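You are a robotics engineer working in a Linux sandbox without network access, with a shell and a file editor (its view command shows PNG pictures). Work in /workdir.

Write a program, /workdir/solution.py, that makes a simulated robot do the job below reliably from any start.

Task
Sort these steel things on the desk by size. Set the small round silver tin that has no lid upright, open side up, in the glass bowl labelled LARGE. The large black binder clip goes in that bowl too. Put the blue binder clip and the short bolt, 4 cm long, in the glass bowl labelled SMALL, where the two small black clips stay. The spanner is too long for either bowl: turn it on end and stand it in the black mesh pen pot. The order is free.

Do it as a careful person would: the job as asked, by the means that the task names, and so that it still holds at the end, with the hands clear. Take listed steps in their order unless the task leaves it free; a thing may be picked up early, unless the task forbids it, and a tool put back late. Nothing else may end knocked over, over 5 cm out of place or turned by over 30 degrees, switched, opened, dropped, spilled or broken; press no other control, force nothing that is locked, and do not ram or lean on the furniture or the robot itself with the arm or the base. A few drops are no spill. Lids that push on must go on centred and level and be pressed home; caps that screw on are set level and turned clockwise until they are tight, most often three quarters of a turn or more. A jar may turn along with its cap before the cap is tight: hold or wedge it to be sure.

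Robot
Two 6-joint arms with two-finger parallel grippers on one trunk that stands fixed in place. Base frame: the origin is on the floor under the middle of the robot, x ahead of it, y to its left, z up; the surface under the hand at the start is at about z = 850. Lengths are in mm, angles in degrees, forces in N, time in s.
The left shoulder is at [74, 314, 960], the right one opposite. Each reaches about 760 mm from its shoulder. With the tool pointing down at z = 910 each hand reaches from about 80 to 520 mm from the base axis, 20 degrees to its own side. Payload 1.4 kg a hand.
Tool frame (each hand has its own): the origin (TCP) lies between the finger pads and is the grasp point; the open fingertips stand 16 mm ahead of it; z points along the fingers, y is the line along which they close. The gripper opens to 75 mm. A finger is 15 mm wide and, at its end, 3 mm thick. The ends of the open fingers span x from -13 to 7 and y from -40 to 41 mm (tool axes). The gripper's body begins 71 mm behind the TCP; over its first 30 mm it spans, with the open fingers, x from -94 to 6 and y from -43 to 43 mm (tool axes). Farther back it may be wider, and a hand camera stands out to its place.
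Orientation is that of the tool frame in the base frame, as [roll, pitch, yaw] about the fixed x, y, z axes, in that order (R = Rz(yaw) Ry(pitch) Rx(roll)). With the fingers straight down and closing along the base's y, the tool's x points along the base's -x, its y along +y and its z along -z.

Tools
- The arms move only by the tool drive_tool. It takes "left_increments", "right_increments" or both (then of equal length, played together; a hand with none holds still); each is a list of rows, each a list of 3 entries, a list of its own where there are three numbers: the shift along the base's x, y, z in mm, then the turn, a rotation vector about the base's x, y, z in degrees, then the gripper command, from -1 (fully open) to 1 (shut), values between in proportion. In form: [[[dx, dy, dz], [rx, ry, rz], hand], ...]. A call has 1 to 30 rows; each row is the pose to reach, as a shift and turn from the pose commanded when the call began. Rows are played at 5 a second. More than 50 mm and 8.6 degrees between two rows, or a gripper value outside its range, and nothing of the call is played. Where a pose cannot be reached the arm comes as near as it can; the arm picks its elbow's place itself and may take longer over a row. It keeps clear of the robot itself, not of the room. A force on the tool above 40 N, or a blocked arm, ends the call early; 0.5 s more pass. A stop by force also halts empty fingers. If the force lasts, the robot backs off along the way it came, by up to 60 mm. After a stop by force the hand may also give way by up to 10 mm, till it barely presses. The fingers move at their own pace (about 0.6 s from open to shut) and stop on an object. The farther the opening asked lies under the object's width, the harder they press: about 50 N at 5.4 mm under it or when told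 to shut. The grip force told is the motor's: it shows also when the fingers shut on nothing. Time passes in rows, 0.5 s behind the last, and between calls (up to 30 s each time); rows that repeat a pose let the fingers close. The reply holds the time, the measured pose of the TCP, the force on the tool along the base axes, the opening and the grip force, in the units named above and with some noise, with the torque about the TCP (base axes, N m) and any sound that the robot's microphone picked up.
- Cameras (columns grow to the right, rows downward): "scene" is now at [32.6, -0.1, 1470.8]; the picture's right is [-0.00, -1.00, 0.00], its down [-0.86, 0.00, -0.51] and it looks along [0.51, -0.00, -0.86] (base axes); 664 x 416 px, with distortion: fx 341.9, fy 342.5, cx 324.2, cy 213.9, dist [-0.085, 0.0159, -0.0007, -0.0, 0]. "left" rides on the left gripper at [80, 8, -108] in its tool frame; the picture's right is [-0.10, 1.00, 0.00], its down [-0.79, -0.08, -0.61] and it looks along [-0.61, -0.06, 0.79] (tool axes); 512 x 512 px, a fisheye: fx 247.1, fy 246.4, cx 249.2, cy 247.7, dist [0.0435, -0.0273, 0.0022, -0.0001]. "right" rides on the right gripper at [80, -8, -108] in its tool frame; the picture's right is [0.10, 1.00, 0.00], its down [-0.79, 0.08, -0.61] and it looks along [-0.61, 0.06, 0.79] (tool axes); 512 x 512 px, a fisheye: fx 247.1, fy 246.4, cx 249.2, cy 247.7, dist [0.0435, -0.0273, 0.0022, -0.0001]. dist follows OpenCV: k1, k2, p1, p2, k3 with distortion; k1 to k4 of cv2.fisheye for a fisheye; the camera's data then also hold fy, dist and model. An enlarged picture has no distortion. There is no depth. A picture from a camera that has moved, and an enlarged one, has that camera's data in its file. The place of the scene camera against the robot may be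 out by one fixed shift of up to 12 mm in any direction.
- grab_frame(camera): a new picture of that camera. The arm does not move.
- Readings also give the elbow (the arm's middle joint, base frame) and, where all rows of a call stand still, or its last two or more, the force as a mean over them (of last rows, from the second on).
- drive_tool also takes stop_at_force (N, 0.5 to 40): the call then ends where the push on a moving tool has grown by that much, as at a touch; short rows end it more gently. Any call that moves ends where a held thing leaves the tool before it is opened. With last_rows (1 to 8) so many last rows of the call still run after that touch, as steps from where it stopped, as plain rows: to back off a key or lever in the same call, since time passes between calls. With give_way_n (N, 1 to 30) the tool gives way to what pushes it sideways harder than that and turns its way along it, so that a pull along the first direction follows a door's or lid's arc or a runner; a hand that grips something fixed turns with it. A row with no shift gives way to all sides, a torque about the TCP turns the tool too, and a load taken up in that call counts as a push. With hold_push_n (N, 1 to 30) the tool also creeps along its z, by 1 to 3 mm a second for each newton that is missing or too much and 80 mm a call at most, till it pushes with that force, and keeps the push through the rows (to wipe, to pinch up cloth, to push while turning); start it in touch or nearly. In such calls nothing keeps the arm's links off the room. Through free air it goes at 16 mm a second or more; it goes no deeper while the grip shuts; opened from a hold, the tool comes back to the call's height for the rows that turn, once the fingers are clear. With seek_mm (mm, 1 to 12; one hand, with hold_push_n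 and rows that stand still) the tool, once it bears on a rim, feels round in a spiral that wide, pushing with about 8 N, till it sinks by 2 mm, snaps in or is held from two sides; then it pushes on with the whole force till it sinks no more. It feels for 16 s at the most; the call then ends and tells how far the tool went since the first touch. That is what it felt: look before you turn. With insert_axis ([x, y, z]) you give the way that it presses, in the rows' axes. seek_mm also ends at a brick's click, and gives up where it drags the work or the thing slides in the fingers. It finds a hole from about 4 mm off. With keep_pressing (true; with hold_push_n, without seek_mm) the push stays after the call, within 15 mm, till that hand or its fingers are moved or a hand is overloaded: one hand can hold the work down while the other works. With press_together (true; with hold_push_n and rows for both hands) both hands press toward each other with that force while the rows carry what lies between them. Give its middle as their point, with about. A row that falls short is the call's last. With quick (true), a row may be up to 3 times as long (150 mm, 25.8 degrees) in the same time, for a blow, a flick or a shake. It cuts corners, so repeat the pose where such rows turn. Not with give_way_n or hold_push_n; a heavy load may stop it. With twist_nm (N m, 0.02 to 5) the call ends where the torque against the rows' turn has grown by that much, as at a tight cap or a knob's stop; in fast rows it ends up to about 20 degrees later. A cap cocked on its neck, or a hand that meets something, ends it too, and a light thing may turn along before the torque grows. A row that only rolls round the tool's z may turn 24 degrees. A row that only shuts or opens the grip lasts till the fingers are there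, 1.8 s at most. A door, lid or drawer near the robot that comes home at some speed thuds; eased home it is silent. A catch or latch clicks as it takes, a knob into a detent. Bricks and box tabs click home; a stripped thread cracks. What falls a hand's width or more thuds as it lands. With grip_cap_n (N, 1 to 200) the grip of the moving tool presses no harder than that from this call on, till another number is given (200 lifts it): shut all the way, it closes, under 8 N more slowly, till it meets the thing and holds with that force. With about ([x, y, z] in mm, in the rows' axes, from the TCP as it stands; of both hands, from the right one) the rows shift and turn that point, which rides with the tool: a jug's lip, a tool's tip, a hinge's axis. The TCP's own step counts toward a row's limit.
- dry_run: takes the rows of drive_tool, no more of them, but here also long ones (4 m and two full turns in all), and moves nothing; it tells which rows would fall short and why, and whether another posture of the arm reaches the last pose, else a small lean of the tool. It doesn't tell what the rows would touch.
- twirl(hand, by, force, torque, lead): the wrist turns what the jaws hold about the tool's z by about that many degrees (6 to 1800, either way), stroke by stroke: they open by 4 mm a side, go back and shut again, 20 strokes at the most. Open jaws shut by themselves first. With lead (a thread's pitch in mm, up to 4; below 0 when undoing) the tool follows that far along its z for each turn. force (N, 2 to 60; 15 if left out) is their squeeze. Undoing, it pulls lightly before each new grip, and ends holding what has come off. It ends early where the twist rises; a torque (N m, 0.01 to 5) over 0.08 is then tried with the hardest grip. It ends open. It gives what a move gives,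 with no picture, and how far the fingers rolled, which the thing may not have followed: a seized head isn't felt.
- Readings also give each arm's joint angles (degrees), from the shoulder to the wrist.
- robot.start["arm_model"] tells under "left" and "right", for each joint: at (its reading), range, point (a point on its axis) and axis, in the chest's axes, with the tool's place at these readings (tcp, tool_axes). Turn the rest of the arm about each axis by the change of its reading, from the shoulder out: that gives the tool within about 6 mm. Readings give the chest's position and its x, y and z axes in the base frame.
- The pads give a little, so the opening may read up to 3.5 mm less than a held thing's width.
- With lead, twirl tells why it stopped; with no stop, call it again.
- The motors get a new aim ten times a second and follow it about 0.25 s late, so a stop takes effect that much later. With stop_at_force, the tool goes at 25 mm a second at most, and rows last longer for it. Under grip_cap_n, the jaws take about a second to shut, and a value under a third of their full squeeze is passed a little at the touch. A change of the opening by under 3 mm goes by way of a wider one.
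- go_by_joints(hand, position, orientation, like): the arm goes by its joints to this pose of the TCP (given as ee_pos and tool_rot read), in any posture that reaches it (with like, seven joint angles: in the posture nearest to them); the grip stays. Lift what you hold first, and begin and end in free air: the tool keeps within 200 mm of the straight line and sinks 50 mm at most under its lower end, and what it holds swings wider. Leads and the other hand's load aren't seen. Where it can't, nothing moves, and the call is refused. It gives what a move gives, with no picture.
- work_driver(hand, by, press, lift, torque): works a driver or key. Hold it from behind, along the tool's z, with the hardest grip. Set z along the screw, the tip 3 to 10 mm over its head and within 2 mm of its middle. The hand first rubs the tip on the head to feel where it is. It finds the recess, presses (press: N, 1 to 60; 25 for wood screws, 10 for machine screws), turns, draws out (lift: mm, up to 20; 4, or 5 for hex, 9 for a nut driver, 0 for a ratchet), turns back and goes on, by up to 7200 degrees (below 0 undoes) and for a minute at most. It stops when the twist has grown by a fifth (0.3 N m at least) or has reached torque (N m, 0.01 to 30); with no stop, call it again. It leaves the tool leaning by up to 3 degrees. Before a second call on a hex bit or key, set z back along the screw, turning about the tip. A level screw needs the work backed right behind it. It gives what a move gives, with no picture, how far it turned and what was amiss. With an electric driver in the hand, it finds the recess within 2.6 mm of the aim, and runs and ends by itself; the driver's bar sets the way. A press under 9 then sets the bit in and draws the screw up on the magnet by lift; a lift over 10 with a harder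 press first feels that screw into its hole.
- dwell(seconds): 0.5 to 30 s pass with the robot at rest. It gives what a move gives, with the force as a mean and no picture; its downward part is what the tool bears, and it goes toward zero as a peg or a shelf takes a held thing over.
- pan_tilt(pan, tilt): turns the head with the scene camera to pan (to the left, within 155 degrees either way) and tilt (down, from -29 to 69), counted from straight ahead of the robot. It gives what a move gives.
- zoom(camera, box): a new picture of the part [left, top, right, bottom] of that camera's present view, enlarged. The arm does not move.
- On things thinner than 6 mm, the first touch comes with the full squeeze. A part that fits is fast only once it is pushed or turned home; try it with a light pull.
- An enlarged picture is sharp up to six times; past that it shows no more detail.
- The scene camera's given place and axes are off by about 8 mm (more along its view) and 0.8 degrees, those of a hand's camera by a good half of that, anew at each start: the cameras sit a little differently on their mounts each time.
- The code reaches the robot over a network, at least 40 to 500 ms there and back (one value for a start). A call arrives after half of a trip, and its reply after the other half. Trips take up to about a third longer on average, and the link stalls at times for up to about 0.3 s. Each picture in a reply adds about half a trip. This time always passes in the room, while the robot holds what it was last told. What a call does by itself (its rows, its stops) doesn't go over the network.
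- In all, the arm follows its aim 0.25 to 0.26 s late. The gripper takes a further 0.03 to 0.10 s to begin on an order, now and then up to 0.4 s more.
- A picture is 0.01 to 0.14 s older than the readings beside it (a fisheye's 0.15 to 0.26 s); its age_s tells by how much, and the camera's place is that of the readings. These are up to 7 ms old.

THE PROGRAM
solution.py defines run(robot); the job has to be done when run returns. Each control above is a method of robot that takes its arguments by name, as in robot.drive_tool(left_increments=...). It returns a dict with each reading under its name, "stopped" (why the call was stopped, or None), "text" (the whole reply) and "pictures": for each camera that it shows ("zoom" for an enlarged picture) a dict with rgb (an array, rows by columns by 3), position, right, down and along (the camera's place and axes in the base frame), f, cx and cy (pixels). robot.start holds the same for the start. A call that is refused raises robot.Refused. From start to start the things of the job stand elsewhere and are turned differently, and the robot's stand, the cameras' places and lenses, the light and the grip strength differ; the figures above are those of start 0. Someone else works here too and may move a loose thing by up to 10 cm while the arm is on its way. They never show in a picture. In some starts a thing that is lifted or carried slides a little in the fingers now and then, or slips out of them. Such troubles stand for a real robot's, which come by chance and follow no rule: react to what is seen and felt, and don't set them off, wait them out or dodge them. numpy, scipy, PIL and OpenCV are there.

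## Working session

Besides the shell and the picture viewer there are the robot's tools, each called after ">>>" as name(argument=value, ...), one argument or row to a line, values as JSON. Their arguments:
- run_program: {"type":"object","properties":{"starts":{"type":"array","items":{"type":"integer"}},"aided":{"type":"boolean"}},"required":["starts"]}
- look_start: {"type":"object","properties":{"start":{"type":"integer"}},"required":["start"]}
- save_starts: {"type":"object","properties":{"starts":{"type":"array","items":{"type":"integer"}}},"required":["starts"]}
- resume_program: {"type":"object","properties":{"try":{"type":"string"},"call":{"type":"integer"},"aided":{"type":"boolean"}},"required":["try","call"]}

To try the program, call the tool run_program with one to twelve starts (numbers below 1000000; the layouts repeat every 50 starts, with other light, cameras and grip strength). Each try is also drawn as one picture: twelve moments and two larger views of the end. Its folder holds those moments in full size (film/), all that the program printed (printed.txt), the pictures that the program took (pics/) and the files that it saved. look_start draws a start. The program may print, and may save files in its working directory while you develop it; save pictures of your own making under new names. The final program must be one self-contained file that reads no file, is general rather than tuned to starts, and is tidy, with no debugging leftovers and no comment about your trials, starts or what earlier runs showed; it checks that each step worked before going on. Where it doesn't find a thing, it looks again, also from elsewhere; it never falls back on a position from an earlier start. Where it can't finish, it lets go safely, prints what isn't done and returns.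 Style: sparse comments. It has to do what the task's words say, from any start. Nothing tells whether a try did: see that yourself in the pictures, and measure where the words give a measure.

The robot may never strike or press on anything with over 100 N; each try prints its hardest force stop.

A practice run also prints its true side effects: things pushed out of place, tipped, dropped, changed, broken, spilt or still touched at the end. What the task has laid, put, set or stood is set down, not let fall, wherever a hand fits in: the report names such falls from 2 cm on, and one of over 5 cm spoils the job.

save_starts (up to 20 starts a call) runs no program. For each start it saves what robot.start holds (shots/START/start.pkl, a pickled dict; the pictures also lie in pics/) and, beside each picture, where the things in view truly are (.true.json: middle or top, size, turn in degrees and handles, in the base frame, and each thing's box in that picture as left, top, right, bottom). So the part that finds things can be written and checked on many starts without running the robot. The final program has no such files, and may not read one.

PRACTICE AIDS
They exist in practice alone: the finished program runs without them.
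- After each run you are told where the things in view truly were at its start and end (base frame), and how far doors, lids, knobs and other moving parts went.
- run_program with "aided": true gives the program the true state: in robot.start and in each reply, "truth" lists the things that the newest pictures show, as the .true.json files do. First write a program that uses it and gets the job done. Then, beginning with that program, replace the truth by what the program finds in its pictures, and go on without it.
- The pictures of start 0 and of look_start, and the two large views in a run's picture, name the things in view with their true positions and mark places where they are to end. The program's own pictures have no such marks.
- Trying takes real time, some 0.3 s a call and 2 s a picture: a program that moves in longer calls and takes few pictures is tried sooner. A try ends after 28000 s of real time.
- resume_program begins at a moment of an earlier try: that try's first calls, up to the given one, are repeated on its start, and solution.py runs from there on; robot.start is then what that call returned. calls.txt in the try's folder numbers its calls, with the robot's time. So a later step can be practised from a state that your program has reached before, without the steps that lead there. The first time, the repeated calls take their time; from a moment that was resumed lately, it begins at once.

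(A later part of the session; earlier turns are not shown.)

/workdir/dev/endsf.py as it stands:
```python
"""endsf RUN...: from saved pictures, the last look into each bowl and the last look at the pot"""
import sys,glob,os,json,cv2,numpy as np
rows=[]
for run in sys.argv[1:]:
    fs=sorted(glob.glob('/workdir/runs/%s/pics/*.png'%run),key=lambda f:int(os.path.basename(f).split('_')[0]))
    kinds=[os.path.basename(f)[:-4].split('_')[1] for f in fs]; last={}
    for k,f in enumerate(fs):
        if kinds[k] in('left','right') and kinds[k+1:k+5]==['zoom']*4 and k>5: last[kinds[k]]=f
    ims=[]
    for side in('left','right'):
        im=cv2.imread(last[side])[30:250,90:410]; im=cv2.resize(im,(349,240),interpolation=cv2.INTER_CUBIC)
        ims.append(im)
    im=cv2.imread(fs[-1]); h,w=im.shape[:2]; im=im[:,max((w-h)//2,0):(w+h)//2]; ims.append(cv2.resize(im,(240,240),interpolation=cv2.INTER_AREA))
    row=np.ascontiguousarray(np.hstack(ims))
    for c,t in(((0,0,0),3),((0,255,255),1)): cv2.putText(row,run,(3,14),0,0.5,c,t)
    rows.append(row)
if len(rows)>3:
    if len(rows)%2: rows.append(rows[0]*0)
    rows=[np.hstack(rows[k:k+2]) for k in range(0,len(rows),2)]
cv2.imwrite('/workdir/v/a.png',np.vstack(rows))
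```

View /workdir/v/a.png

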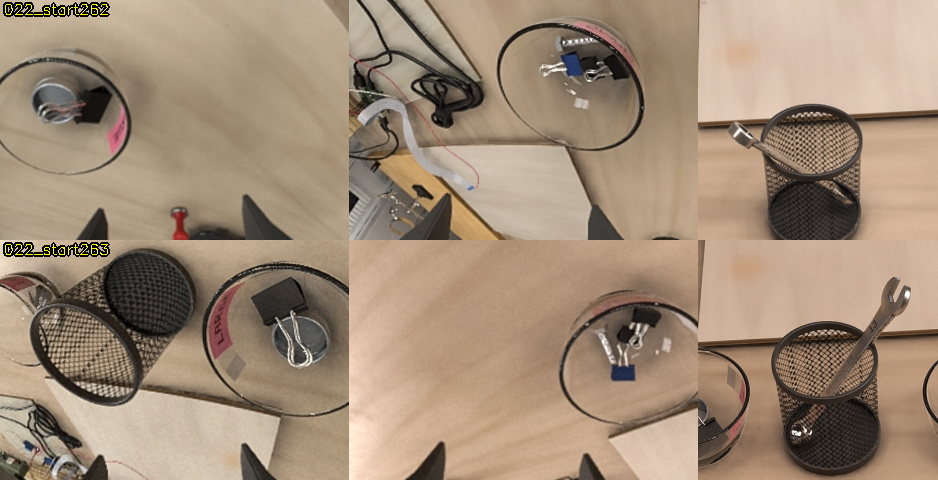

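>>> run_program(
  starts=[26,27,28,29,30,31,32,33,34,35,36,37],
)

```text
start 26: the program ran to its end; ended at 547 s after 351 calls; force stops 0; side effects: none; picture: runs/023_start26/film.png
truly, at the start (base frame, mm): silver disc tin middle [577.0, 241.0, 859.0], turned 12.0 degrees; LARGE bowl top [552.0, 140.0, 856.0], turned 97.0 degrees; large binder clip middle [365.0, 174.0, 857.0], turned 172.0 degrees; glass bowl middle [552.0, 140.0, 878.0], turned 97.0 degrees; glass bowl middle [550.0, -180.0, 878.0], turned -90.0 degrees; small bolt middle [468.0, -108.0, 856.0], turned 59.0 degrees; spanner middle [424.0, 34.0, 854.0], turned 179.0 degrees; pen pot middle [551.0, -71.0, 899.0], turned 95.0 degrees; blue binder clip jaw middle [474.0, -237.0, 856.0], turned to -0.0 degrees (shut 0.0, open 38.0); large binder clip jaw middle [364.0, 173.0, 860.0], turned to -0.0 degrees (shut 0.0, open 38.0); large binder clip lever middle [360.0, 146.0, 857.0], turned to -0.0 degrees (shut 0.0, open 160.0); large binder clip lever middle [360.0, 146.0, 852.0], turned to -0.0 degrees (shut 0.0, open 160.0); small binder clip middle [549.0, -185.0, 860.0], turned -109.0 degrees; small binder clip jaw middle [570.0, -194.0, 867.0], turned to -0.0 degrees (shut 0.0, open 38.0); pick-up magnet middle [640.0, 370.0, 872.0], turned -90.0 degrees; kitchen scale tare button middle [664.0, 445.0, 869.0], slid to -0.0 (shut 0.0, open 2.0)
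truly, at the end (base frame, mm): silver disc tin middle [562.0, 147.0, 865.0], turned 94.0 degrees; LARGE bowl top [552.0, 140.0, 856.0], turned 97.0 degrees; glass bowl middle [552.0, 140.0, 878.0], turned 97.0 degrees; blue binder clip middle [557.0, -159.0, 861.0], turned -169.0 degrees; glass bowl middle [550.0, -180.0, 878.0], turned -90.0 degrees; small bolt middle [540.0, -176.0, 862.0], turned 81.0 degrees; spanner middle [555.0, -88.0, 926.0], turned 95.0 degrees; pen pot middle [551.0, -70.0, 899.0], turned 95.0 degrees; usb stick middle [650.0, -600.0, 854.0], turned -65.0 degrees; pick-up magnet middle [640.0, 370.0, 872.0], turned -90.0 degrees; kitchen scale tare button middle [664.0, 445.0, 869.0], slid to -0.0 (shut 0.0, open 2.0); foam screen wiper middle [680.0, -520.0, 865.0]; cell tester middle [669.0, 675.0, 862.0], turned -90.0 degrees; cell tester test button middle [690.0, 644.0, 876.0], slid to -0.0 (shut 0.0, open 5.0); small binder clip lever middle [556.0, -188.0, 868.0], turned to -0.0 degrees (shut 0.0, open 160.0); small binder clip lever middle [556.0, -188.0, 865.0], turned to -0.0 degrees (shut 0.0, open 160.0)
truly, parts that move: blue binder clip jaw turns from 0 (shut) to 38 (open) degrees: -0 at the start, -0 to -0 on the way, -0 at the end; large binder clip jaw turns from 0 (shut) to 38 (open) degrees: -0 at the start, -0 to -0 on the way, -0 at the end; large binder clip lever turns from 0 (shut) to 160 (open) degrees: -0 at the start, -0 to -0 on the way, -0 at the end; large binder clip lever turns from 0 (shut) to 160 (open) degrees: -0 at the start, -0 to -0 on the way, -0 at the end; small binder clip jaw turns from 0 (shut) to 38 (open) degrees: -0 at the start, -0 to -0 on the way, -0 at the end; kitchen scale tare button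 slides from 0 (shut) to 2 (open) mm: -0 at the start, -0 to -0 on the way, -0 at the end; large binder clip lever turns from 0 (shut) to 160 (open) degrees: -0 at the start, -0 to -0 on the way, -0 at the end; blue binder clip lever turns from 0 (shut) to 160 (open) degrees: -0 at the start, -0 to -0 on the way, -0 at the end

start 27: the program ran to its end; ended at 528 s after 369 calls; force stops 0; side effects: none; picture: runs/023_start27/film.png
truly, at the start (base frame, mm): silver disc tin middle [586.0, 334.0, 859.0], turned -163.0 degrees; LARGE bowl top [574.0, 77.0, 856.0], turned -90.0 degrees; large binder clip middle [469.0, 218.0, 857.0], turned -39.0 degrees; glass bowl middle [574.0, 77.0, 878.0], turned -90.0 degrees; glass bowl middle [581.0, -196.0, 878.0], turned -2.0 degrees; small bolt middle [503.0, -171.0, 856.0], turned 76.0 degrees; spanner middle [444.0, -13.0, 854.0], turned 96.0 degrees; pen pot middle [620.0, -48.0, 899.0], turned 118.0 degrees; large binder clip jaw middle [470.0, 219.0, 860.0], turned to -0.0 degrees (shut 0.0, open 38.0); large binder clip lever middle [487.0, 240.0, 857.0], turned to -0.0 degrees (shut 0.0, open 160.0); large binder clip lever middle [487.0, 240.0, 852.0], turned to -0.0 degrees (shut 0.0, open 160.0); small binder clip jaw middle [586.0, -197.0, 862.0], turned to -0.0 degrees (shut 0.0, open 38.0); blue binder clip jaw middle [618.0, -303.0, 856.0], turned to -0.0 degrees (shut 0.0, open 38.0); small binder clip jaw middle [595.0, -177.0, 867.0], turned to -0.0 degrees (shut 0.0, open 38.0); pick-up magnet middle [690.0, 370.0, 872.0], turned -90.0 degrees; kitchen scale tare button middle [714.0, 445.0, 869.0], slid to -0.0 (shut 0.0, open 2.0)
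truly, at the end (base frame, mm): silver disc tin middle [583.0, 66.0, 865.0], turned 173.0 degrees; LARGE bowl top [576.0, 75.0, 856.0], turned -91.0 degrees; large binder clip middle [578.0, 95.0, 867.0], turned -173.0 degrees; glass bowl middle [576.0, 75.0, 878.0], turned -91.0 degrees; glass bowl middle [581.0, -195.0, 878.0], turned -4.0 degrees; small bolt middle [582.0, -209.0, 860.0], turned -22.0 degrees; spanner middle [545.0, -71.0, 927.0], turned 72.0 degrees; pen pot middle [538.0, -88.0, 899.0], turned 118.0 degrees
truly, parts that move: large binder clip jaw turns from 0 (shut) to 38 (open) degrees: -0 at the start, -0 to -0 on the way, -0 at the end; large binder clip lever turns from 0 (shut) to 160 (open) degrees: -0 at the start, -0 to -0 on the way, -0 at the end; large binder clip lever turns from 0 (shut) to 160 (open) degrees: -0 at the start, -0 to -0 on the way, -0 at the end; small binder clip jaw turns from 0 (shut) to 38 (open) degrees: -0 at the start, -0 to -0 on the way, -0 at the end; blue binder clip jaw turns from 0 (shut) to 38 (open) degrees: -0 at the start, -0 to -0 on the way, -0 at the end; small binder clip jaw turns from 0 (shut) to 38 (open) degrees: -0 at the start, -0 to -0 on the way, -0 at the end; kitchen scale tare button slides from 0 (shut) to 2 (open) mm: -0 at the start, -0 to -0 on the way, -0 at the end; blue binder clip lever turns from 0 (shut) to 160 (open) degrees: -0 at the start, -0 to -0 on the way, -0 at the end

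start 28: the program ran to its end; ended at 529 s after 403 calls; force stops 0; side effects: none; picture: runs/023_start28/film.png
truly, at the start (base frame, mm): silver disc tin middle [419.0, 329.0, 859.0], turned 11.0 degrees; LARGE bowl top [555.0, 288.0, 856.0], turned 48.0 degrees; large binder clip middle [474.0, 101.0, 857.0], turned 89.0 degrees; glass bowl middle [555.0, 288.0, 878.0], turned 48.0 degrees; blue binder clip middle [427.0, -275.0, 854.0], turned 153.0 degrees; glass bowl middle [532.0, -103.0, 878.0], turned -156.0 degrees; small bolt middle [548.0, -230.0, 856.0], turned 155.0 degrees; spanner middle [400.0, 121.0, 854.0], turned 96.0 degrees; pen pot middle [574.0, 121.0, 899.0], turned 82.0 degrees; blue binder clip lever middle [420.0, -290.0, 855.0], turned to -0.0 degrees (shut 0.0, open 160.0); blue binder clip lever middle [420.0, -290.0, 852.0], turned to -0.0 degrees (shut 0.0, open 160.0); blue binder clip jaw middle [427.0, -275.0, 856.0], turned to -0.0 degrees (shut 0.0, open 38.0); small binder clip jaw middle [528.0, -127.0, 867.0], turned to -0.0 degrees (shut 0.0, open 38.0); foam screen wiper middle [680.0, -470.0, 865.0]; usb stick middle [650.0, -550.0, 854.0], turned -65.0 degrees; pick-up magnet middle [640.0, 420.0, 872.0], turned -90.0 degrees
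truly, at the end (base frame, mm): silver disc tin middle [558.0, 277.0, 865.0], turned -48.0 degrees; LARGE bowl top [555.0, 288.0, 856.0], turned 48.0 degrees; large binder clip middle [562.0, 306.0, 867.0], turned 166.0 degrees; glass bowl middle [555.0, 288.0, 878.0], turned 48.0 degrees; glass bowl middle [530.0, -99.0, 878.0], turned -157.0 degrees; spanner middle [570.0, 104.0, 926.0], turned 71.0 degrees; pen pot middle [574.0, 121.0, 899.0], turned 82.0 degrees; large binder clip jaw middle [562.0, 308.0, 871.0], turned to -0.0 degrees (shut 0.0, open 38.0); large binder clip lever middle [557.0, 287.0, 888.0], turned to -0.0 degrees (shut 0.0, open 160.0); large binder clip lever middle [556.0, 283.0, 884.0], turned to 0.0 degrees (shut 0.0, open 160.0); pick-up magnet middle [640.0, 420.0, 872.0], turned -90.0 degrees; usb stick middle [650.0, -550.0, 854.0], turned -65.0 degrees; kitchen scale tare button middle [664.0, 495.0, 869.0], slid to -0.0 (shut 0.0, open 2.0); foam screen wiper middle [680.0, -470.0, 865.0]
truly, parts that move: blue binder clip lever turns from 0 (shut) to 160 (open) degrees: -0 at the start, -0 to -0 on the way, -0 at the end; blue binder clip lever turns from 0 (shut) to 160 (open) degrees: -0 at the start, -0 to -0 on the way, -0 at the end; blue binder clip jaw turns from 0 (shut) to 38 (open) degrees: -0 at the start, -0 to -0 on the way, -0 at the end; small binder clip jaw turns from 0 (shut) to 38 (open) degrees: -0 at the start, -0 to -0 on the way, -0 at the end; large binder clip lever turns from 0 (shut) to 160 (open) degrees: -0 at the start, -0 to -0 on the way, -0 at the end; kitchen scale tare button slides from 0 (shut) to 2 (open) mm: -0 at the start, -0 to -0 on the way, -0 at the end; large binder clip jaw turns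 from 0 (shut) to 38 (open) degrees: -0 at the start, -0 to -0 on the way, -0 at the end; large binder clip lever turns from 0 (shut) to 160 (open) degrees: -0 at the start, -0 to -0 on the way, -0 at the end
Looking again: the left arm stopped: stopped in row 11 (left hand): the held thing left the tool; the commanded pose is now the measured one.

start 29: the program ran to its end; ended at 890 s after 528 calls; force stops 0; side effects: none; picture: runs/023_start29/film.png
truly, at the start (base frame, mm): silver disc tin middle [631.0, 367.0, 859.0], turned 172.0 degrees; LARGE bowl top [590.0, 203.0, 856.0], turned 31.0 degrees; large binder clip middle [465.0, 321.0, 857.0], turned -13.0 degrees; glass bowl middle [590.0, 203.0, 878.0], turned 31.0 degrees; blue binder clip middle [547.0, -234.0, 854.0], turned 162.0 degrees; glass bowl middle [596.0, -152.0, 878.0], turned -86.0 degrees; small bolt middle [498.0, -170.0, 856.0], turned -81.0 degrees; spanner middle [460.0, 47.0, 854.0], turned 103.0 degrees; pen pot middle [551.0, 54.0, 899.0], turned -5.0 degrees; blue binder clip lever middle [542.0, -251.0, 855.0], turned to -0.0 degrees (shut 0.0, open 160.0); blue binder clip jaw middle [547.0, -235.0, 856.0], turned to -0.0 degrees (shut 0.0, open 38.0); small binder clip jaw middle [617.0, -165.0, 867.0], turned to -0.0 degrees (shut 0.0, open 38.0); large binder clip lever middle [471.0, 349.0, 857.0], turned to -0.0 degrees (shut 0.0, open 160.0); large binder clip lever middle [471.0, 348.0, 852.0], turned to -0.0 degrees (shut 0.0, open 160.0); large binder clip jaw middle [465.0, 322.0, 860.0], turned to -0.0 degrees (shut 0.0, open 38.0); pick-up magnet middle [690.0, 470.0, 872.0], turned -90.0 degrees
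truly, at the end (base frame, mm): silver disc tin middle [593.0, 191.0, 865.0], turned 123.0 degrees; LARGE bowl top [590.0, 203.0, 856.0], turned 31.0 degrees; large binder clip middle [594.0, 221.0, 867.0], turned 170.0 degrees; glass bowl middle [590.0, 203.0, 878.0], turned 31.0 degrees; glass bowl middle [596.0, -152.0, 878.0], turned -86.0 degrees; small bolt middle [624.0, -139.0, 876.0], turned -156.0 degrees; spanner middle [551.0, 36.0, 926.0], turned 100.0 degrees; pen pot middle [551.0, 54.0, 899.0], turned -4.0 degrees; pick-up magnet middle [690.0, 470.0, 872.0], turned -90.0 degrees; large binder clip jaw middle [594.0, 223.0, 871.0], turned to -0.0 degrees (shut 0.0, open 38.0); large binder clip lever middle [591.0, 202.0, 888.0], turned to -0.0 degrees (shut 0.0, open 160.0); large binder clip lever middle [590.0, 198.0, 884.0], turned to 0.0 degrees (shut 0.0, open 160.0); usb stick middle [700.0, -500.0, 854.0], turned -65.0 degrees
truly, parts that move: blue binder clip lever turns from 0 (shut) to 160 (open) degrees: -0 at the start, -0 to -0 on the way, -0 at the end; blue binder clip jaw turns from 0 (shut) to 38 (open) degrees: -0 at the start, -0 to -0 on the way, -0 at the end; small binder clip jaw turns from 0 (shut) to 38 (open) degrees: -0 at the start, -0 to -0 on the way, -0 at the end; large binder clip lever turns from 0 (shut) to 160 (open) degrees: -0 at the start, -0 to -0 on the way, -0 at the end; large binder clip lever turns from 0 (shut) to 160 (open) degrees: -0 at the start, -0 to -0 on the way, -0 at the end; large binder clip jaw turns from 0 (shut) to 38 (open) degrees: -0 at the start, -0 to -0 on the way, -0 at the end; blue binder clip lever turns from 0 (shut) to 160 (open) degrees: -0 at the start, -0 to -0 on the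 way, -0 at the end; blue binder clip lever turns from 0 (shut) to 160 (open) degrees: -0 at the start, -0 to -0 on the way, -0 at the end
Looking again: the bolt is not where it was.
Looking again: the bolt was not seen in its place.
Looking again: no way to move the bolt was found.
Looking again: no way to move the bolt was found.
Looking again: no way to move the bolt was found.
Looking again: no way to move the bolt was found.
Not done: the bolt has not been seen in its place.

start 30: the program ran to its end; ended at 617 s after 370 calls; force stops 0; side effects: none; picture: runs/023_start30/film.png
truly, at the start (base frame, mm): silver disc tin middle [465.0, 261.0, 859.0], turned 127.0 degrees; LARGE bowl top [641.0, 289.0, 856.0], turned -142.0 degrees; large binder clip middle [516.0, 190.0, 857.0], turned -81.0 degrees; glass bowl middle [641.0, 289.0, 878.0], turned -142.0 degrees; blue binder clip middle [466.0, -240.0, 854.0], turned 139.0 degrees; glass bowl middle [606.0, -257.0, 878.0], turned 75.0 degrees; small bolt middle [567.0, -141.0, 856.0], turned -174.0 degrees; spanner middle [438.0, 4.0, 854.0], turned 89.0 degrees; pen pot middle [631.0, 34.0, 899.0], turned -180.0 degrees; blue binder clip lever middle [455.0, -253.0, 855.0], turned to -0.0 degrees (shut 0.0, open 160.0); blue binder clip lever middle [455.0, -253.0, 852.0], turned to -0.0 degrees (shut 0.0, open 160.0); blue binder clip jaw middle [466.0, -241.0, 856.0], turned to -0.0 degrees (shut 0.0, open 38.0); large binder clip jaw middle [517.0, 191.0, 860.0], turned to -0.0 degrees (shut 0.0, open 38.0); large binder clip lever middle [544.0, 195.0, 857.0], turned to -0.0 degrees (shut 0.0, open 160.0); large binder clip lever middle [544.0, 195.0, 852.0], turned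 to -0.0 degrees (shut 0.0, open 160.0); kitchen scale tare button middle [714.0, 495.0, 869.0], slid to -0.0 (shut 0.0, open 2.0)
truly, at the end (base frame, mm): silver disc tin middle [650.0, 297.0, 865.0], turned -138.0 degrees; glass bowl middle [641.0, 289.0, 878.0], turned -142.0 degrees; glass bowl middle [608.0, -260.0, 878.0], turned 71.0 degrees; small bolt middle [604.0, -279.0, 861.0], turned 163.0 degrees; spanner middle [613.0, 34.0, 926.0], turned -15.0 degrees; pen pot middle [631.0, 34.0, 899.0], turned -180.0 degrees; pick-up magnet middle [690.0, 420.0, 872.0], turned -90.0 degrees; usb stick middle [700.0, -550.0, 854.0], turned -65.0 degrees
truly, parts that move: blue binder clip lever turns from 0 (shut) to 160 (open) degrees: -0 at the start, -0 to -0 on the way, -0 at the end; blue binder clip lever turns from 0 (shut) to 160 (open) degrees: -0 at the start, -0 to -0 on the way, -0 at the end; blue binder clip jaw turns from 0 (shut) to 38 (open) degrees: -0 at the start, -0 to -0 on the way, -0 at the end; large binder clip jaw turns from 0 (shut) to 38 (open) degrees: -0 at the start, -0 to -0 on the way, -0 at the end; large binder clip lever turns from 0 (shut) to 160 (open) degrees: -0 at the start, -0 to -0 on the way, -0 at the end; large binder clip lever turns from 0 (shut) to 160 (open) degrees: -0 at the start, -0 to -0 on the way, -0 at the end; kitchen scale tare button slides from 0 (shut) to 2 (open) mm: -0 at the start, -0 to -0 on the way, -0 at the end; large binder clip lever turns from 0 (shut) to 160 (open) degrees: -0 at the start, -0 to -0 on the way, -0 at the end

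start 31: the program ran to its end; ended at 550 s after 378 calls; force stops 0; side effects: none; picture: runs/023_start31/film.png
truly, at the start (base frame, mm): silver disc tin middle [450.0, 267.0, 859.0], turned -106.0 degrees; LARGE bowl top [593.0, 268.0, 856.0], turned -63.0 degrees; large binder clip middle [449.0, 186.0, 857.0], turned -18.0 degrees; glass bowl middle [593.0, 268.0, 878.0], turned -63.0 degrees; blue binder clip middle [364.0, -258.0, 854.0], turned 67.0 degrees; glass bowl middle [560.0, -191.0, 878.0], turned 74.0 degrees; small bolt middle [429.0, -245.0, 856.0], turned 87.0 degrees; spanner middle [378.0, 59.0, 854.0], turned 73.0 degrees; pen pot middle [533.0, 95.0, 899.0], turned 158.0 degrees; blue binder clip jaw middle [363.0, -258.0, 856.0], turned to -0.0 degrees (shut 0.0, open 38.0); blue binder clip lever middle [348.0, -251.0, 854.0], turned to -0.0 degrees (shut 0.0, open 160.0); blue binder clip lever middle [348.0, -251.0, 851.0], turned to -0.0 degrees (shut 0.0, open 160.0); usb stick middle [650.0, -550.0, 854.0], turned -65.0 degrees; pick-up magnet middle [640.0, 420.0, 872.0], turned -90.0 degrees; kitchen scale tare button middle [664.0, 495.0, 869.0], slid to -0.0 (shut 0.0, open 2.0); large binder clip lever middle [458.0, 213.0, 857.0], turned to -0.0 degrees (shut 0.0, open 160.0)
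truly, at the end (base frame, mm): silver disc tin middle [595.0, 256.0, 865.0], turned -106.0 degrees; large binder clip middle [607.0, 284.0, 867.0], turned 145.0 degrees; glass bowl middle [593.0, 268.0, 878.0], turned -63.0 degrees; glass bowl middle [561.0, -190.0, 878.0], turned 74.0 degrees; small bolt middle [582.0, -190.0, 862.0], turned -87.0 degrees; spanner middle [544.0, 80.0, 927.0], turned -68.0 degrees; pen pot middle [533.0, 95.0, 899.0], turned 158.0 degrees; pick-up magnet middle [640.0, 420.0, 872.0], turned -90.0 degrees; usb stick middle [650.0, -550.0, 854.0], turned -65.0 degrees; kitchen scale tare button middle [664.0, 495.0, 869.0], slid to -0.0 (shut 0.0, open 2.0); large binder clip lever middle [595.0, 268.0, 888.0], turned to -0.0 degrees (shut 0.0, open 160.0); large binder clip lever middle [593.0, 265.0, 884.0], turned to 0.0 degrees (shut 0.0, open 160.0); large binder clip jaw middle [608.0, 285.0, 871.0], turned to -0.0 degrees (shut 0.0, open 38.0); foam screen wiper middle [680.0, -470.0, 865.0]; blue binder clip jaw middle [570.0, -214.0, 865.0], turned to -0.0 degrees (shut 0.0, open 38.0)
truly, parts that move: blue binder clip jaw turns from 0 (shut) to 38 (open) degrees: -0 at the start, -0 to -0 on the way, -0 at the end; blue binder clip lever turns from 0 (shut) to 160 (open) degrees: -0 at the start, -0 to -0 on the way, -0 at the end; blue binder clip lever turns from 0 (shut) to 160 (open) degrees: -0 at the start, -0 to -0 on the way, -0 at the end; kitchen scale tare button slides from 0 (shut) to 2 (open) mm: -0 at the start, -0 to -0 on the way, -0 at the end; large binder clip lever turns from 0 (shut) to 160 (open) degrees: -0 at the start, -0 to -0 on the way, -0 at the end; large binder clip lever turns from 0 (shut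) to 160 (open) degrees: -0 at the start, -0 to -0 on the way, -0 at the end; large binder clip lever turns from 0 (shut) to 160 (open) degrees: -0 at the start, -0 to -0 on the way, -0 at the end; large binder clip jaw turns from 0 (shut) to 38 (open) degrees: -0 at the start, -0 to -0 on the way, -0 at the end
Looking again: the bolt is not where it was.

start 32: the program ran to its end; ended at 501 s after 375 calls; force stops 0; side effects: none; picture: runs/023_start32/film.png
truly, at the start (base frame, mm): silver disc tin middle [450.0, 389.0, 859.0], turned 162.0 degrees; LARGE bowl top [661.0, 285.0, 856.0], turned -50.0 degrees; large binder clip middle [493.0, 154.0, 857.0], turned 83.0 degrees; glass bowl middle [661.0, 285.0, 878.0], turned -50.0 degrees; glass bowl middle [557.0, -207.0, 878.0], turned -7.0 degrees; small bolt middle [452.0, -169.0, 856.0], turned 26.0 degrees; spanner middle [451.0, -1.0, 854.0], turned 105.0 degrees; pen pot middle [572.0, 35.0, 899.0], turned 45.0 degrees; small binder clip jaw middle [573.0, -189.0, 867.0], turned to -0.0 degrees (shut 0.0, open 38.0); foam screen wiper middle [730.0, -470.0, 865.0]; usb stick middle [700.0, -550.0, 854.0], turned -65.0 degrees; pick-up magnet middle [690.0, 420.0, 872.0], turned -90.0 degrees; large binder clip lever middle [465.0, 158.0, 857.0], turned to -0.0 degrees (shut 0.0, open 160.0); large binder clip lever middle [465.0, 158.0, 852.0], turned to -0.0 degrees (shut 0.0, open 160.0); large binder clip jaw middle [492.0, 154.0, 860.0], turned to -0.0 degrees (shut 0.0, open 38.0); cell tester middle [719.0, 725.0, 862.0], turned -90.0 degrees
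truly, at the end (base frame, mm): silver disc tin middle [651.0, 279.0, 865.0], turned 161.0 degrees; LARGE bowl top [661.0, 285.0, 856.0], turned -50.0 degrees; large binder clip middle [678.0, 292.0, 867.0], turned 125.0 degrees; glass bowl middle [661.0, 285.0, 878.0], turned -50.0 degrees; glass bowl middle [555.0, -206.0, 878.0], turned -7.0 degrees; spanner middle [544.0, -6.0, 927.0], turned 72.0 degrees; pen pot middle [538.0, -23.0, 899.0], turned 46.0 degrees
truly, parts that move: small binder clip jaw turns from 0 (shut) to 38 (open) degrees: -0 at the start, -0 to -0 on the way, -0 at the end; large binder clip lever turns from 0 (shut) to 160 (open) degrees: -0 at the start, -0 to -0 on the way, -0 at the end; large binder clip lever turns from 0 (shut) to 160 (open) degrees: -0 at the start, -0 to -0 on the way, -0 at the end; large binder clip jaw turns from 0 (shut) to 38 (open) degrees: -0 at the start, -0 to -0 on the way, -0 at the end; blue binder clip jaw turns from 0 (shut) to 38 (open) degrees: -0 at the start, -0 to -0 on the way, -0 at the end; blue binder clip lever turns from 0 (shut) to 160 (open) degrees: -0 at the start, -0 to -0 on the way, -0 at the end; blue binder clip lever turns from 0 (shut) to 160 (open) degrees: -0 at the start, -0 to -0 on the way, -0 at the end; kitchen scale tare button slides from 0 (shut) to 2 (open) mm: -0 at the start, -0 to -0 on the way, -0 at the end

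start 33: the program ran to its end; ended at 600 s after 393 calls; force stops 0; side effects: none; picture: runs/023_start33/film.png
truly, at the start (base frame, mm): silver disc tin middle [548.0, 400.0, 859.0], turned -59.0 degrees; LARGE bowl top [584.0, 232.0, 856.0], turned 106.0 degrees; large binder clip middle [528.0, 333.0, 857.0], turned 26.0 degrees; glass bowl middle [584.0, 232.0, 878.0], turned 106.0 degrees; blue binder clip middle [416.0, -238.0, 854.0], turned -116.0 degrees; glass bowl middle [612.0, -125.0, 878.0], turned -178.0 degrees; small bolt middle [461.0, -145.0, 856.0], turned -65.0 degrees; spanner middle [484.0, 7.0, 854.0], turned -90.0 degrees; pen pot middle [633.0, 48.0, 899.0], turned 88.0 degrees; blue binder clip jaw middle [416.0, -239.0, 856.0], turned to -0.0 degrees (shut 0.0, open 38.0); large binder clip lever middle [515.0, 358.0, 857.0], turned to -0.0 degrees (shut 0.0, open 160.0); large binder clip lever middle [515.0, 358.0, 852.0], turned to -0.0 degrees (shut 0.0, open 160.0); large binder clip jaw middle [527.0, 334.0, 860.0], turned to -0.0 degrees (shut 0.0, open 38.0); foam screen wiper middle [730.0, -420.0, 865.0]; usb stick middle [700.0, -500.0, 854.0], turned -65.0 degrees; pick-up magnet middle [690.0, 470.0, 872.0], turned -90.0 degrees
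truly, at the end (base frame, mm): silver disc tin middle [594.0, 239.0, 865.0], turned -109.0 degrees; LARGE bowl top [584.0, 232.0, 856.0], turned 106.0 degrees; glass bowl middle [584.0, 232.0, 878.0], turned 106.0 degrees; glass bowl middle [613.0, -124.0, 878.0], turned -178.0 degrees; small bolt middle [621.0, -132.0, 862.0], turned 144.0 degrees; spanner middle [623.0, 62.0, 926.0], turned -63.0 degrees; pen pot middle [631.0, 47.0, 899.0], turned 87.0 degrees; large binder clip lever middle [588.0, 231.0, 888.0], turned to -0.0 degrees (shut 0.0, open 160.0); large binder clip lever middle [590.0, 234.0, 884.0], turned to 0.0 degrees (shut 0.0, open 160.0); pick-up magnet middle [690.0, 470.0, 872.0], turned -90.0 degrees; large binder clip jaw middle [577.0, 213.0, 871.0], turned to -0.0 degrees (shut 0.0, open 38.0)
truly, parts that move: blue binder clip jaw turns from 0 (shut) to 38 (open) degrees: -0 at the start, -0 to -0 on the way, -0 at the end; large binder clip lever turns from 0 (shut) to 160 (open) degrees: -0 at the start, -0 to -0 on the way, -0 at the end; large binder clip lever turns from 0 (shut) to 160 (open) degrees: -0 at the start, -0 to -0 on the way, -0 at the end; large binder clip jaw turns from 0 (shut) to 38 (open) degrees: -0 at the start, -0 to -0 on the way, -0 at the end; blue binder clip lever turns from 0 (shut) to 160 (open) degrees: -0 at the start, -0 to -0 on the way, -0 at the end; blue binder clip lever turns from 0 (shut) to 160 (open) degrees: -0 at the start, -0 to -0 on the way, -0 at the end; kitchen scale tare button slides from 0 (shut) to 2 (open) mm: -0 at the start, -0 to -0 on the way, -0 at the end; small binder clip jaw turns from 0 (shut) to 38 (open) degrees: -0 at the start, -0 to -0 on the way, -0 at the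 end
Looking again: the bolt is not where it was.

start 34: the program ran to its end; ended at 521 s after 383 calls; force stops 0; side effects: none; picture: runs/023_start34/film.png
truly, at the start (base frame, mm): silver disc tin middle [609.0, 259.0, 859.0], turned 3.0 degrees; LARGE bowl top [600.0, 120.0, 856.0], turned -90.0 degrees; large binder clip middle [504.0, 211.0, 857.0], turned -53.0 degrees; glass bowl middle [600.0, 120.0, 878.0], turned -90.0 degrees; glass bowl middle [583.0, -237.0, 878.0], turned 34.0 degrees; small bolt middle [473.0, -282.0, 856.0], turned 55.0 degrees; spanner middle [491.0, 2.0, 854.0], turned -70.0 degrees; pen pot middle [605.0, 0.0, 899.0], turned -111.0 degrees; large binder clip jaw middle [505.0, 212.0, 860.0], turned to -0.0 degrees (shut 0.0, open 38.0); large binder clip lever middle [527.0, 228.0, 857.0], turned to -0.0 degrees (shut 0.0, open 160.0); large binder clip lever middle [526.0, 228.0, 852.0], turned to -0.0 degrees (shut 0.0, open 160.0); pick-up magnet middle [690.0, 370.0, 872.0], turned -90.0 degrees; kitchen scale tare button middle [714.0, 445.0, 869.0], slid to -0.0 (shut 0.0, open 2.0); foam screen wiper middle [730.0, -520.0, 865.0]; usb stick middle [700.0, -600.0, 854.0], turned -65.0 degrees
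truly, at the end (base frame, mm): silver disc tin middle [609.0, 109.0, 865.0], turned 34.0 degrees; LARGE bowl top [602.0, 119.0, 856.0], turned -90.0 degrees; large binder clip middle [596.0, 137.0, 867.0], turned -141.0 degrees; glass bowl middle [602.0, 119.0, 878.0], turned -90.0 degrees; glass bowl middle [584.0, -236.0, 878.0], turned 33.0 degrees; small bolt middle [603.0, -229.0, 862.0], turned 105.0 degrees; spanner middle [613.0, 16.0, 927.0], turned 66.0 degrees; pen pot middle [605.0, 0.0, 899.0], turned -111.0 degrees; blue binder clip jaw middle [588.0, -261.0, 867.0], turned to -0.0 degrees (shut 0.0, open 38.0)
truly, parts that move: large binder clip jaw turns from 0 (shut) to 38 (open) degrees: -0 at the start, -0 to -0 on the way, -0 at the end; large binder clip lever turns from 0 (shut) to 160 (open) degrees: -0 at the start, -0 to -0 on the way, -0 at the end; large binder clip lever turns from 0 (shut) to 160 (open) degrees: -0 at the start, -0 to -0 on the way, -0 at the end; kitchen scale tare button slides from 0 (shut) to 2 (open) mm: -0 at the start, -0 to -0 on the way, -0 at the end; blue binder clip lever turns from 0 (shut) to 160 (open) degrees: -0 at the start, -0 to -0 on the way, -0 at the end; blue binder clip jaw turns from 0 (shut) to 38 (open) degrees: -0 at the start, -0 to -0 on the way, -0 at the end; blue binder clip lever turns from 0 (shut) to 160 (open) degrees: -0 at the start, -0 to -0 on the way, -0 at the end; blue binder clip lever turns from 0 (shut) to 160 (open) degrees: -0 at the start, -0 to 11.8 on the way, 11.8 at the end

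start 35: the program ran to its end; ended at 525 s after 376 calls; force stops 0; side effects: none; picture: runs/023_start35/film.png
truly, at the start (base frame, mm): silver disc tin middle [517.0, 213.0, 859.0], turned 165.0 degrees; LARGE bowl top [633.0, 197.0, 856.0], turned -93.0 degrees; large binder clip middle [439.0, 256.0, 857.0], turned 94.0 degrees; glass bowl middle [633.0, 197.0, 878.0], turned -93.0 degrees; blue binder clip middle [465.0, -171.0, 854.0], turned -55.0 degrees; glass bowl middle [627.0, -285.0, 878.0], turned 92.0 degrees; small bolt middle [432.0, -257.0, 856.0], turned 16.0 degrees; spanner middle [466.0, 55.0, 854.0], turned 115.0 degrees; pen pot middle [588.0, -23.0, 899.0], turned 55.0 degrees; large binder clip lever middle [411.0, 254.0, 857.0], turned to -0.0 degrees (shut 0.0, open 160.0); large binder clip lever middle [411.0, 254.0, 852.0], turned to -0.0 degrees (shut 0.0, open 160.0); large binder clip jaw middle [438.0, 256.0, 860.0], turned to -0.0 degrees (shut 0.0, open 38.0); blue binder clip jaw middle [465.0, -170.0, 856.0], turned to -0.0 degrees (shut 0.0, open 38.0); blue binder clip lever middle [479.0, -161.0, 855.0], turned to -0.0 degrees (shut 0.0, open 160.0); blue binder clip lever middle [478.0, -161.0, 852.0], turned to -0.0 degrees (shut 0.0, open 160.0); pick-up magnet middle [690.0, 370.0, 872.0], turned -90.0 degrees
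truly, at the end (base frame, mm): silver disc tin middle [640.0, 207.0, 865.0], turned -95.0 degrees; LARGE bowl top [633.0, 197.0, 856.0], turned -95.0 degrees; large binder clip middle [635.0, 177.0, 867.0], turned -6.0 degrees; glass bowl middle [633.0, 197.0, 878.0], turned -95.0 degrees; glass bowl middle [629.0, -288.0, 878.0], turned 86.0 degrees; small bolt middle [628.0, -307.0, 862.0], turned -10.0 degrees; spanner middle [573.0, 56.0, 927.0], turned 69.0 degrees; pen pot middle [564.0, 39.0, 899.0], turned 54.0 degrees; pick-up magnet middle [690.0, 370.0, 872.0], turned -90.0 degrees
truly, parts that move: large binder clip lever turns from 0 (shut) to 160 (open) degrees: -0 at the start, -0 to -0 on the way, -0 at the end; large binder clip lever turns from 0 (shut) to 160 (open) degrees: -0 at the start, -0 to -0 on the way, -0 at the end; large binder clip jaw turns from 0 (shut) to 38 (open) degrees: -0 at the start, -0 to -0 on the way, -0 at the end; blue binder clip jaw turns from 0 (shut) to 38 (open) degrees: -0 at the start, -0 to -0 on the way, -0 at the end; blue binder clip lever turns from 0 (shut) to 160 (open) degrees: -0 at the start, -0 to -0 on the way, -0 at the end; blue binder clip lever turns from 0 (shut) to 160 (open) degrees: -0 at the start, -0 to -0 on the way, -0 at the end; blue binder clip lever turns from 0 (shut) to 160 (open) degrees: -0 at the start, -0 to -0 on the way, -0 at the end; kitchen scale tare button slides from 0 (shut) to 2 (open) mm: -0 at the start, -0 to -0 on the way, -0 at the end

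start 36: the program ran to its end; ended at 724 s after 477 calls; force stops 0; side effects: none; picture: runs/023_start36/film.png
truly, at the start (base frame, mm): silver disc tin middle [623.0, 269.0, 859.0], turned 148.0 degrees; LARGE bowl top [591.0, 154.0, 856.0], turned -111.0 degrees; large binder clip middle [492.0, 155.0, 857.0], turned 51.0 degrees; glass bowl middle [591.0, 154.0, 878.0], turned -111.0 degrees; glass bowl middle [524.0, -282.0, 878.0], turned -116.0 degrees; small bolt middle [430.0, -270.0, 856.0], turned -102.0 degrees; spanner middle [499.0, -43.0, 854.0], turned -64.0 degrees; pen pot middle [632.0, -45.0, 899.0], turned 177.0 degrees; large binder clip lever middle [470.0, 173.0, 857.0], turned to -0.0 degrees (shut 0.0, open 160.0); large binder clip lever middle [471.0, 173.0, 852.0], turned to -0.0 degrees (shut 0.0, open 160.0); large binder clip jaw middle [492.0, 156.0, 860.0], turned to -0.0 degrees (shut 0.0, open 38.0); blue binder clip jaw middle [628.0, -289.0, 856.0], turned to -0.0 degrees (shut 0.0, open 38.0); pick-up magnet middle [690.0, 370.0, 872.0], turned -90.0 degrees; kitchen scale tare button middle [714.0, 445.0, 869.0], slid to -0.0 (shut 0.0, open 2.0); foam screen wiper middle [730.0, -520.0, 865.0]; usb stick middle [700.0, -600.0, 854.0], turned -65.0 degrees
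truly, at the end (base frame, mm): silver disc tin middle [598.0, 149.0, 865.0], turned 158.0 degrees; LARGE bowl top [591.0, 154.0, 856.0], turned -111.0 degrees; large binder clip middle [602.0, 175.0, 878.0], turned 173.0 degrees; glass bowl middle [591.0, 154.0, 878.0], turned -111.0 degrees; blue binder clip middle [538.0, -275.0, 862.0], turned 44.0 degrees; glass bowl middle [524.0, -281.0, 878.0], turned -119.0 degrees; small bolt middle [515.0, -278.0, 861.0], turned -129.0 degrees; spanner middle [648.0, -17.0, 940.0], turned -114.0 degrees; pen pot middle [632.0, -45.0, 899.0], turned 177.0 degrees; small binder clip jaw middle [536.0, -303.0, 867.0], turned to -0.0 degrees (shut 0.0, open 38.0); blue binder clip lever middle [537.0, -274.0, 879.0], turned to 0.0 degrees (shut 0.0, open 160.0); blue binder clip lever middle [539.0, -276.0, 879.0], turned to 0.0 degrees (shut 0.0, open 160.0)
truly, parts that move: large binder clip lever turns from 0 (shut) to 160 (open) degrees: -0 at the start, -0 to -0 on the way, -0 at the end; large binder clip lever turns from 0 (shut) to 160 (open) degrees: -0 at the start, -0 to -0 on the way, -0 at the end; large binder clip jaw turns from 0 (shut) to 38 (open) degrees: -0 at the start, -0 to -0 on the way, -0 at the end; blue binder clip jaw turns from 0 (shut) to 38 (open) degrees: -0 at the start, -0 to -0 on the way, -0 at the end; kitchen scale tare button slides from 0 (shut) to 2 (open) mm: -0 at the start, -0 to -0 on the way, -0 at the end; small binder clip jaw turns from 0 (shut) to 38 (open) degrees: -0 at the start, -0 to -0 on the way, -0 at the end; small binder clip lever turns from 0 (shut) to 160 (open) degrees: -0 at the start, -0 to -0 on the way, -0 at the end; small binder clip lever turns from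 0 (shut) to 160 (open) degrees: -0 at the start, -0 to -0 on the way, -0 at the end
Looking again: the tin is not where it was.
Looking again: the grip on the blue clip failed.
Looking again: the grip on the blue clip failed.

start 37: the program ran to its end; ended at 923 s after 527 calls; force stops 0; side effects: none; picture: runs/023_start37/film.png
truly, at the start (base frame, mm): silver disc tin middle [520.0, 278.0, 859.0], turned 96.0 degrees; LARGE bowl top [496.0, 68.0, 856.0], turned -89.0 degrees; large binder clip middle [393.0, 142.0, 857.0], turned 149.0 degrees; glass bowl middle [496.0, 68.0, 878.0], turned -89.0 degrees; blue binder clip middle [501.0, -262.0, 854.0], turned -66.0 degrees; glass bowl middle [388.0, -212.0, 878.0], turned 0.0 degrees; small bolt middle [306.0, -67.0, 856.0], turned -88.0 degrees; spanner middle [413.0, -50.0, 854.0], turned -176.0 degrees; pen pot middle [526.0, -177.0, 899.0], turned 96.0 degrees; small binder clip jaw middle [393.0, -213.0, 862.0], turned to -0.0 degrees (shut 0.0, open 38.0); small binder clip jaw middle [402.0, -192.0, 867.0], turned to -0.0 degrees (shut 0.0, open 38.0); blue binder clip jaw middle [502.0, -262.0, 856.0], turned to -0.0 degrees (shut 0.0, open 38.0); kitchen scale tare button middle [614.0, 445.0, 869.0], slid to -0.0 (shut 0.0, open 2.0); pick-up magnet middle [590.0, 370.0, 872.0], turned -90.0 degrees; cell tester middle [619.0, 675.0, 862.0], turned -90.0 degrees; cell tester test button middle [640.0, 644.0, 876.0], slid to -0.0 (shut 0.0, open 5.0)
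truly, at the end (base frame, mm): silver disc tin middle [506.0, 74.0, 865.0], turned 45.0 degrees; LARGE bowl top [496.0, 68.0, 856.0], turned -89.0 degrees; large binder clip middle [485.0, 53.0, 867.0], turned -54.0 degrees; glass bowl middle [496.0, 68.0, 878.0], turned -89.0 degrees; blue binder clip middle [368.0, -207.0, 860.0], turned -153.0 degrees; glass bowl middle [388.0, -212.0, 878.0], turned 0.0 degrees; small bolt middle [396.0, -223.0, 861.0], turned -147.0 degrees; spanner middle [538.0, -150.0, 937.0], turned -114.0 degrees; pen pot middle [526.0, -177.0, 899.0], turned 96.0 degrees; usb stick middle [600.0, -600.0, 854.0], turned -65.0 degrees; pick-up magnet middle [590.0, 370.0, 872.0], turned -90.0 degrees; kitchen scale tare button middle [614.0, 445.0, 869.0], slid to -0.0 (shut 0.0, open 2.0); blue binder clip jaw middle [368.0, -207.0, 862.0], turned to -0.0 degrees (shut 0.0, open 38.0); small binder clip jaw middle [389.0, -208.0, 862.0], turned to -0.0 degrees (shut 0.0, open 38.0); small binder clip lever middle [394.0, -205.0, 867.0], turned to -0.0 degrees (shut 0.0, open 160.0); foam screen wiper middle [630.0, -520.0, 865.0]
truly, parts that move: small binder clip jaw turns from 0 (shut) to 38 (open) degrees: -0 at the start, -0 to -0 on the way, -0 at the end; small binder clip jaw turns from 0 (shut) to 38 (open) degrees: -0 at the start, -0 to -0 on the way, -0 at the end; blue binder clip jaw turns from 0 (shut) to 38 (open) degrees: -0 at the start, -0 to -0 on the way, -0 at the end; kitchen scale tare button slides from 0 (shut) to 2 (open) mm: -0 at the start, -0 to -0 on the way, -0 at the end; cell tester test button slides from 0 (shut) to 5 (open) mm: -0 at the start, -0 to -0 on the way, -0 at the end; small binder clip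 jaw turns from 0 (shut) to 38 (open) degrees: -0 at the start, -0 to -0 on the way, -0 at the end; small binder clip lever turns from 0 (shut) to 160 (open) degrees: -0 at the start, -0 to -0 on the way, -0 at the end; small binder clip lever turns from 0 (shut) to 160 (open) degrees: -0 at the start, -0 to -0 on the way, -0 at the end
Looking again: the grip on the bolt failed.
Looking again: the grip on the bolt failed.
Looking again: the grip on the bolt failed.
Looking again: the grip on the bolt failed.
```

```bash
cd /workdir; python3 dev/endsf.py 023_start{26,27,28,29,30,31}; cp v/a.png v/b.png; python3 dev/endsf.py 023_start{32,33,34,35,36,37}
```

```text
(no output)
```

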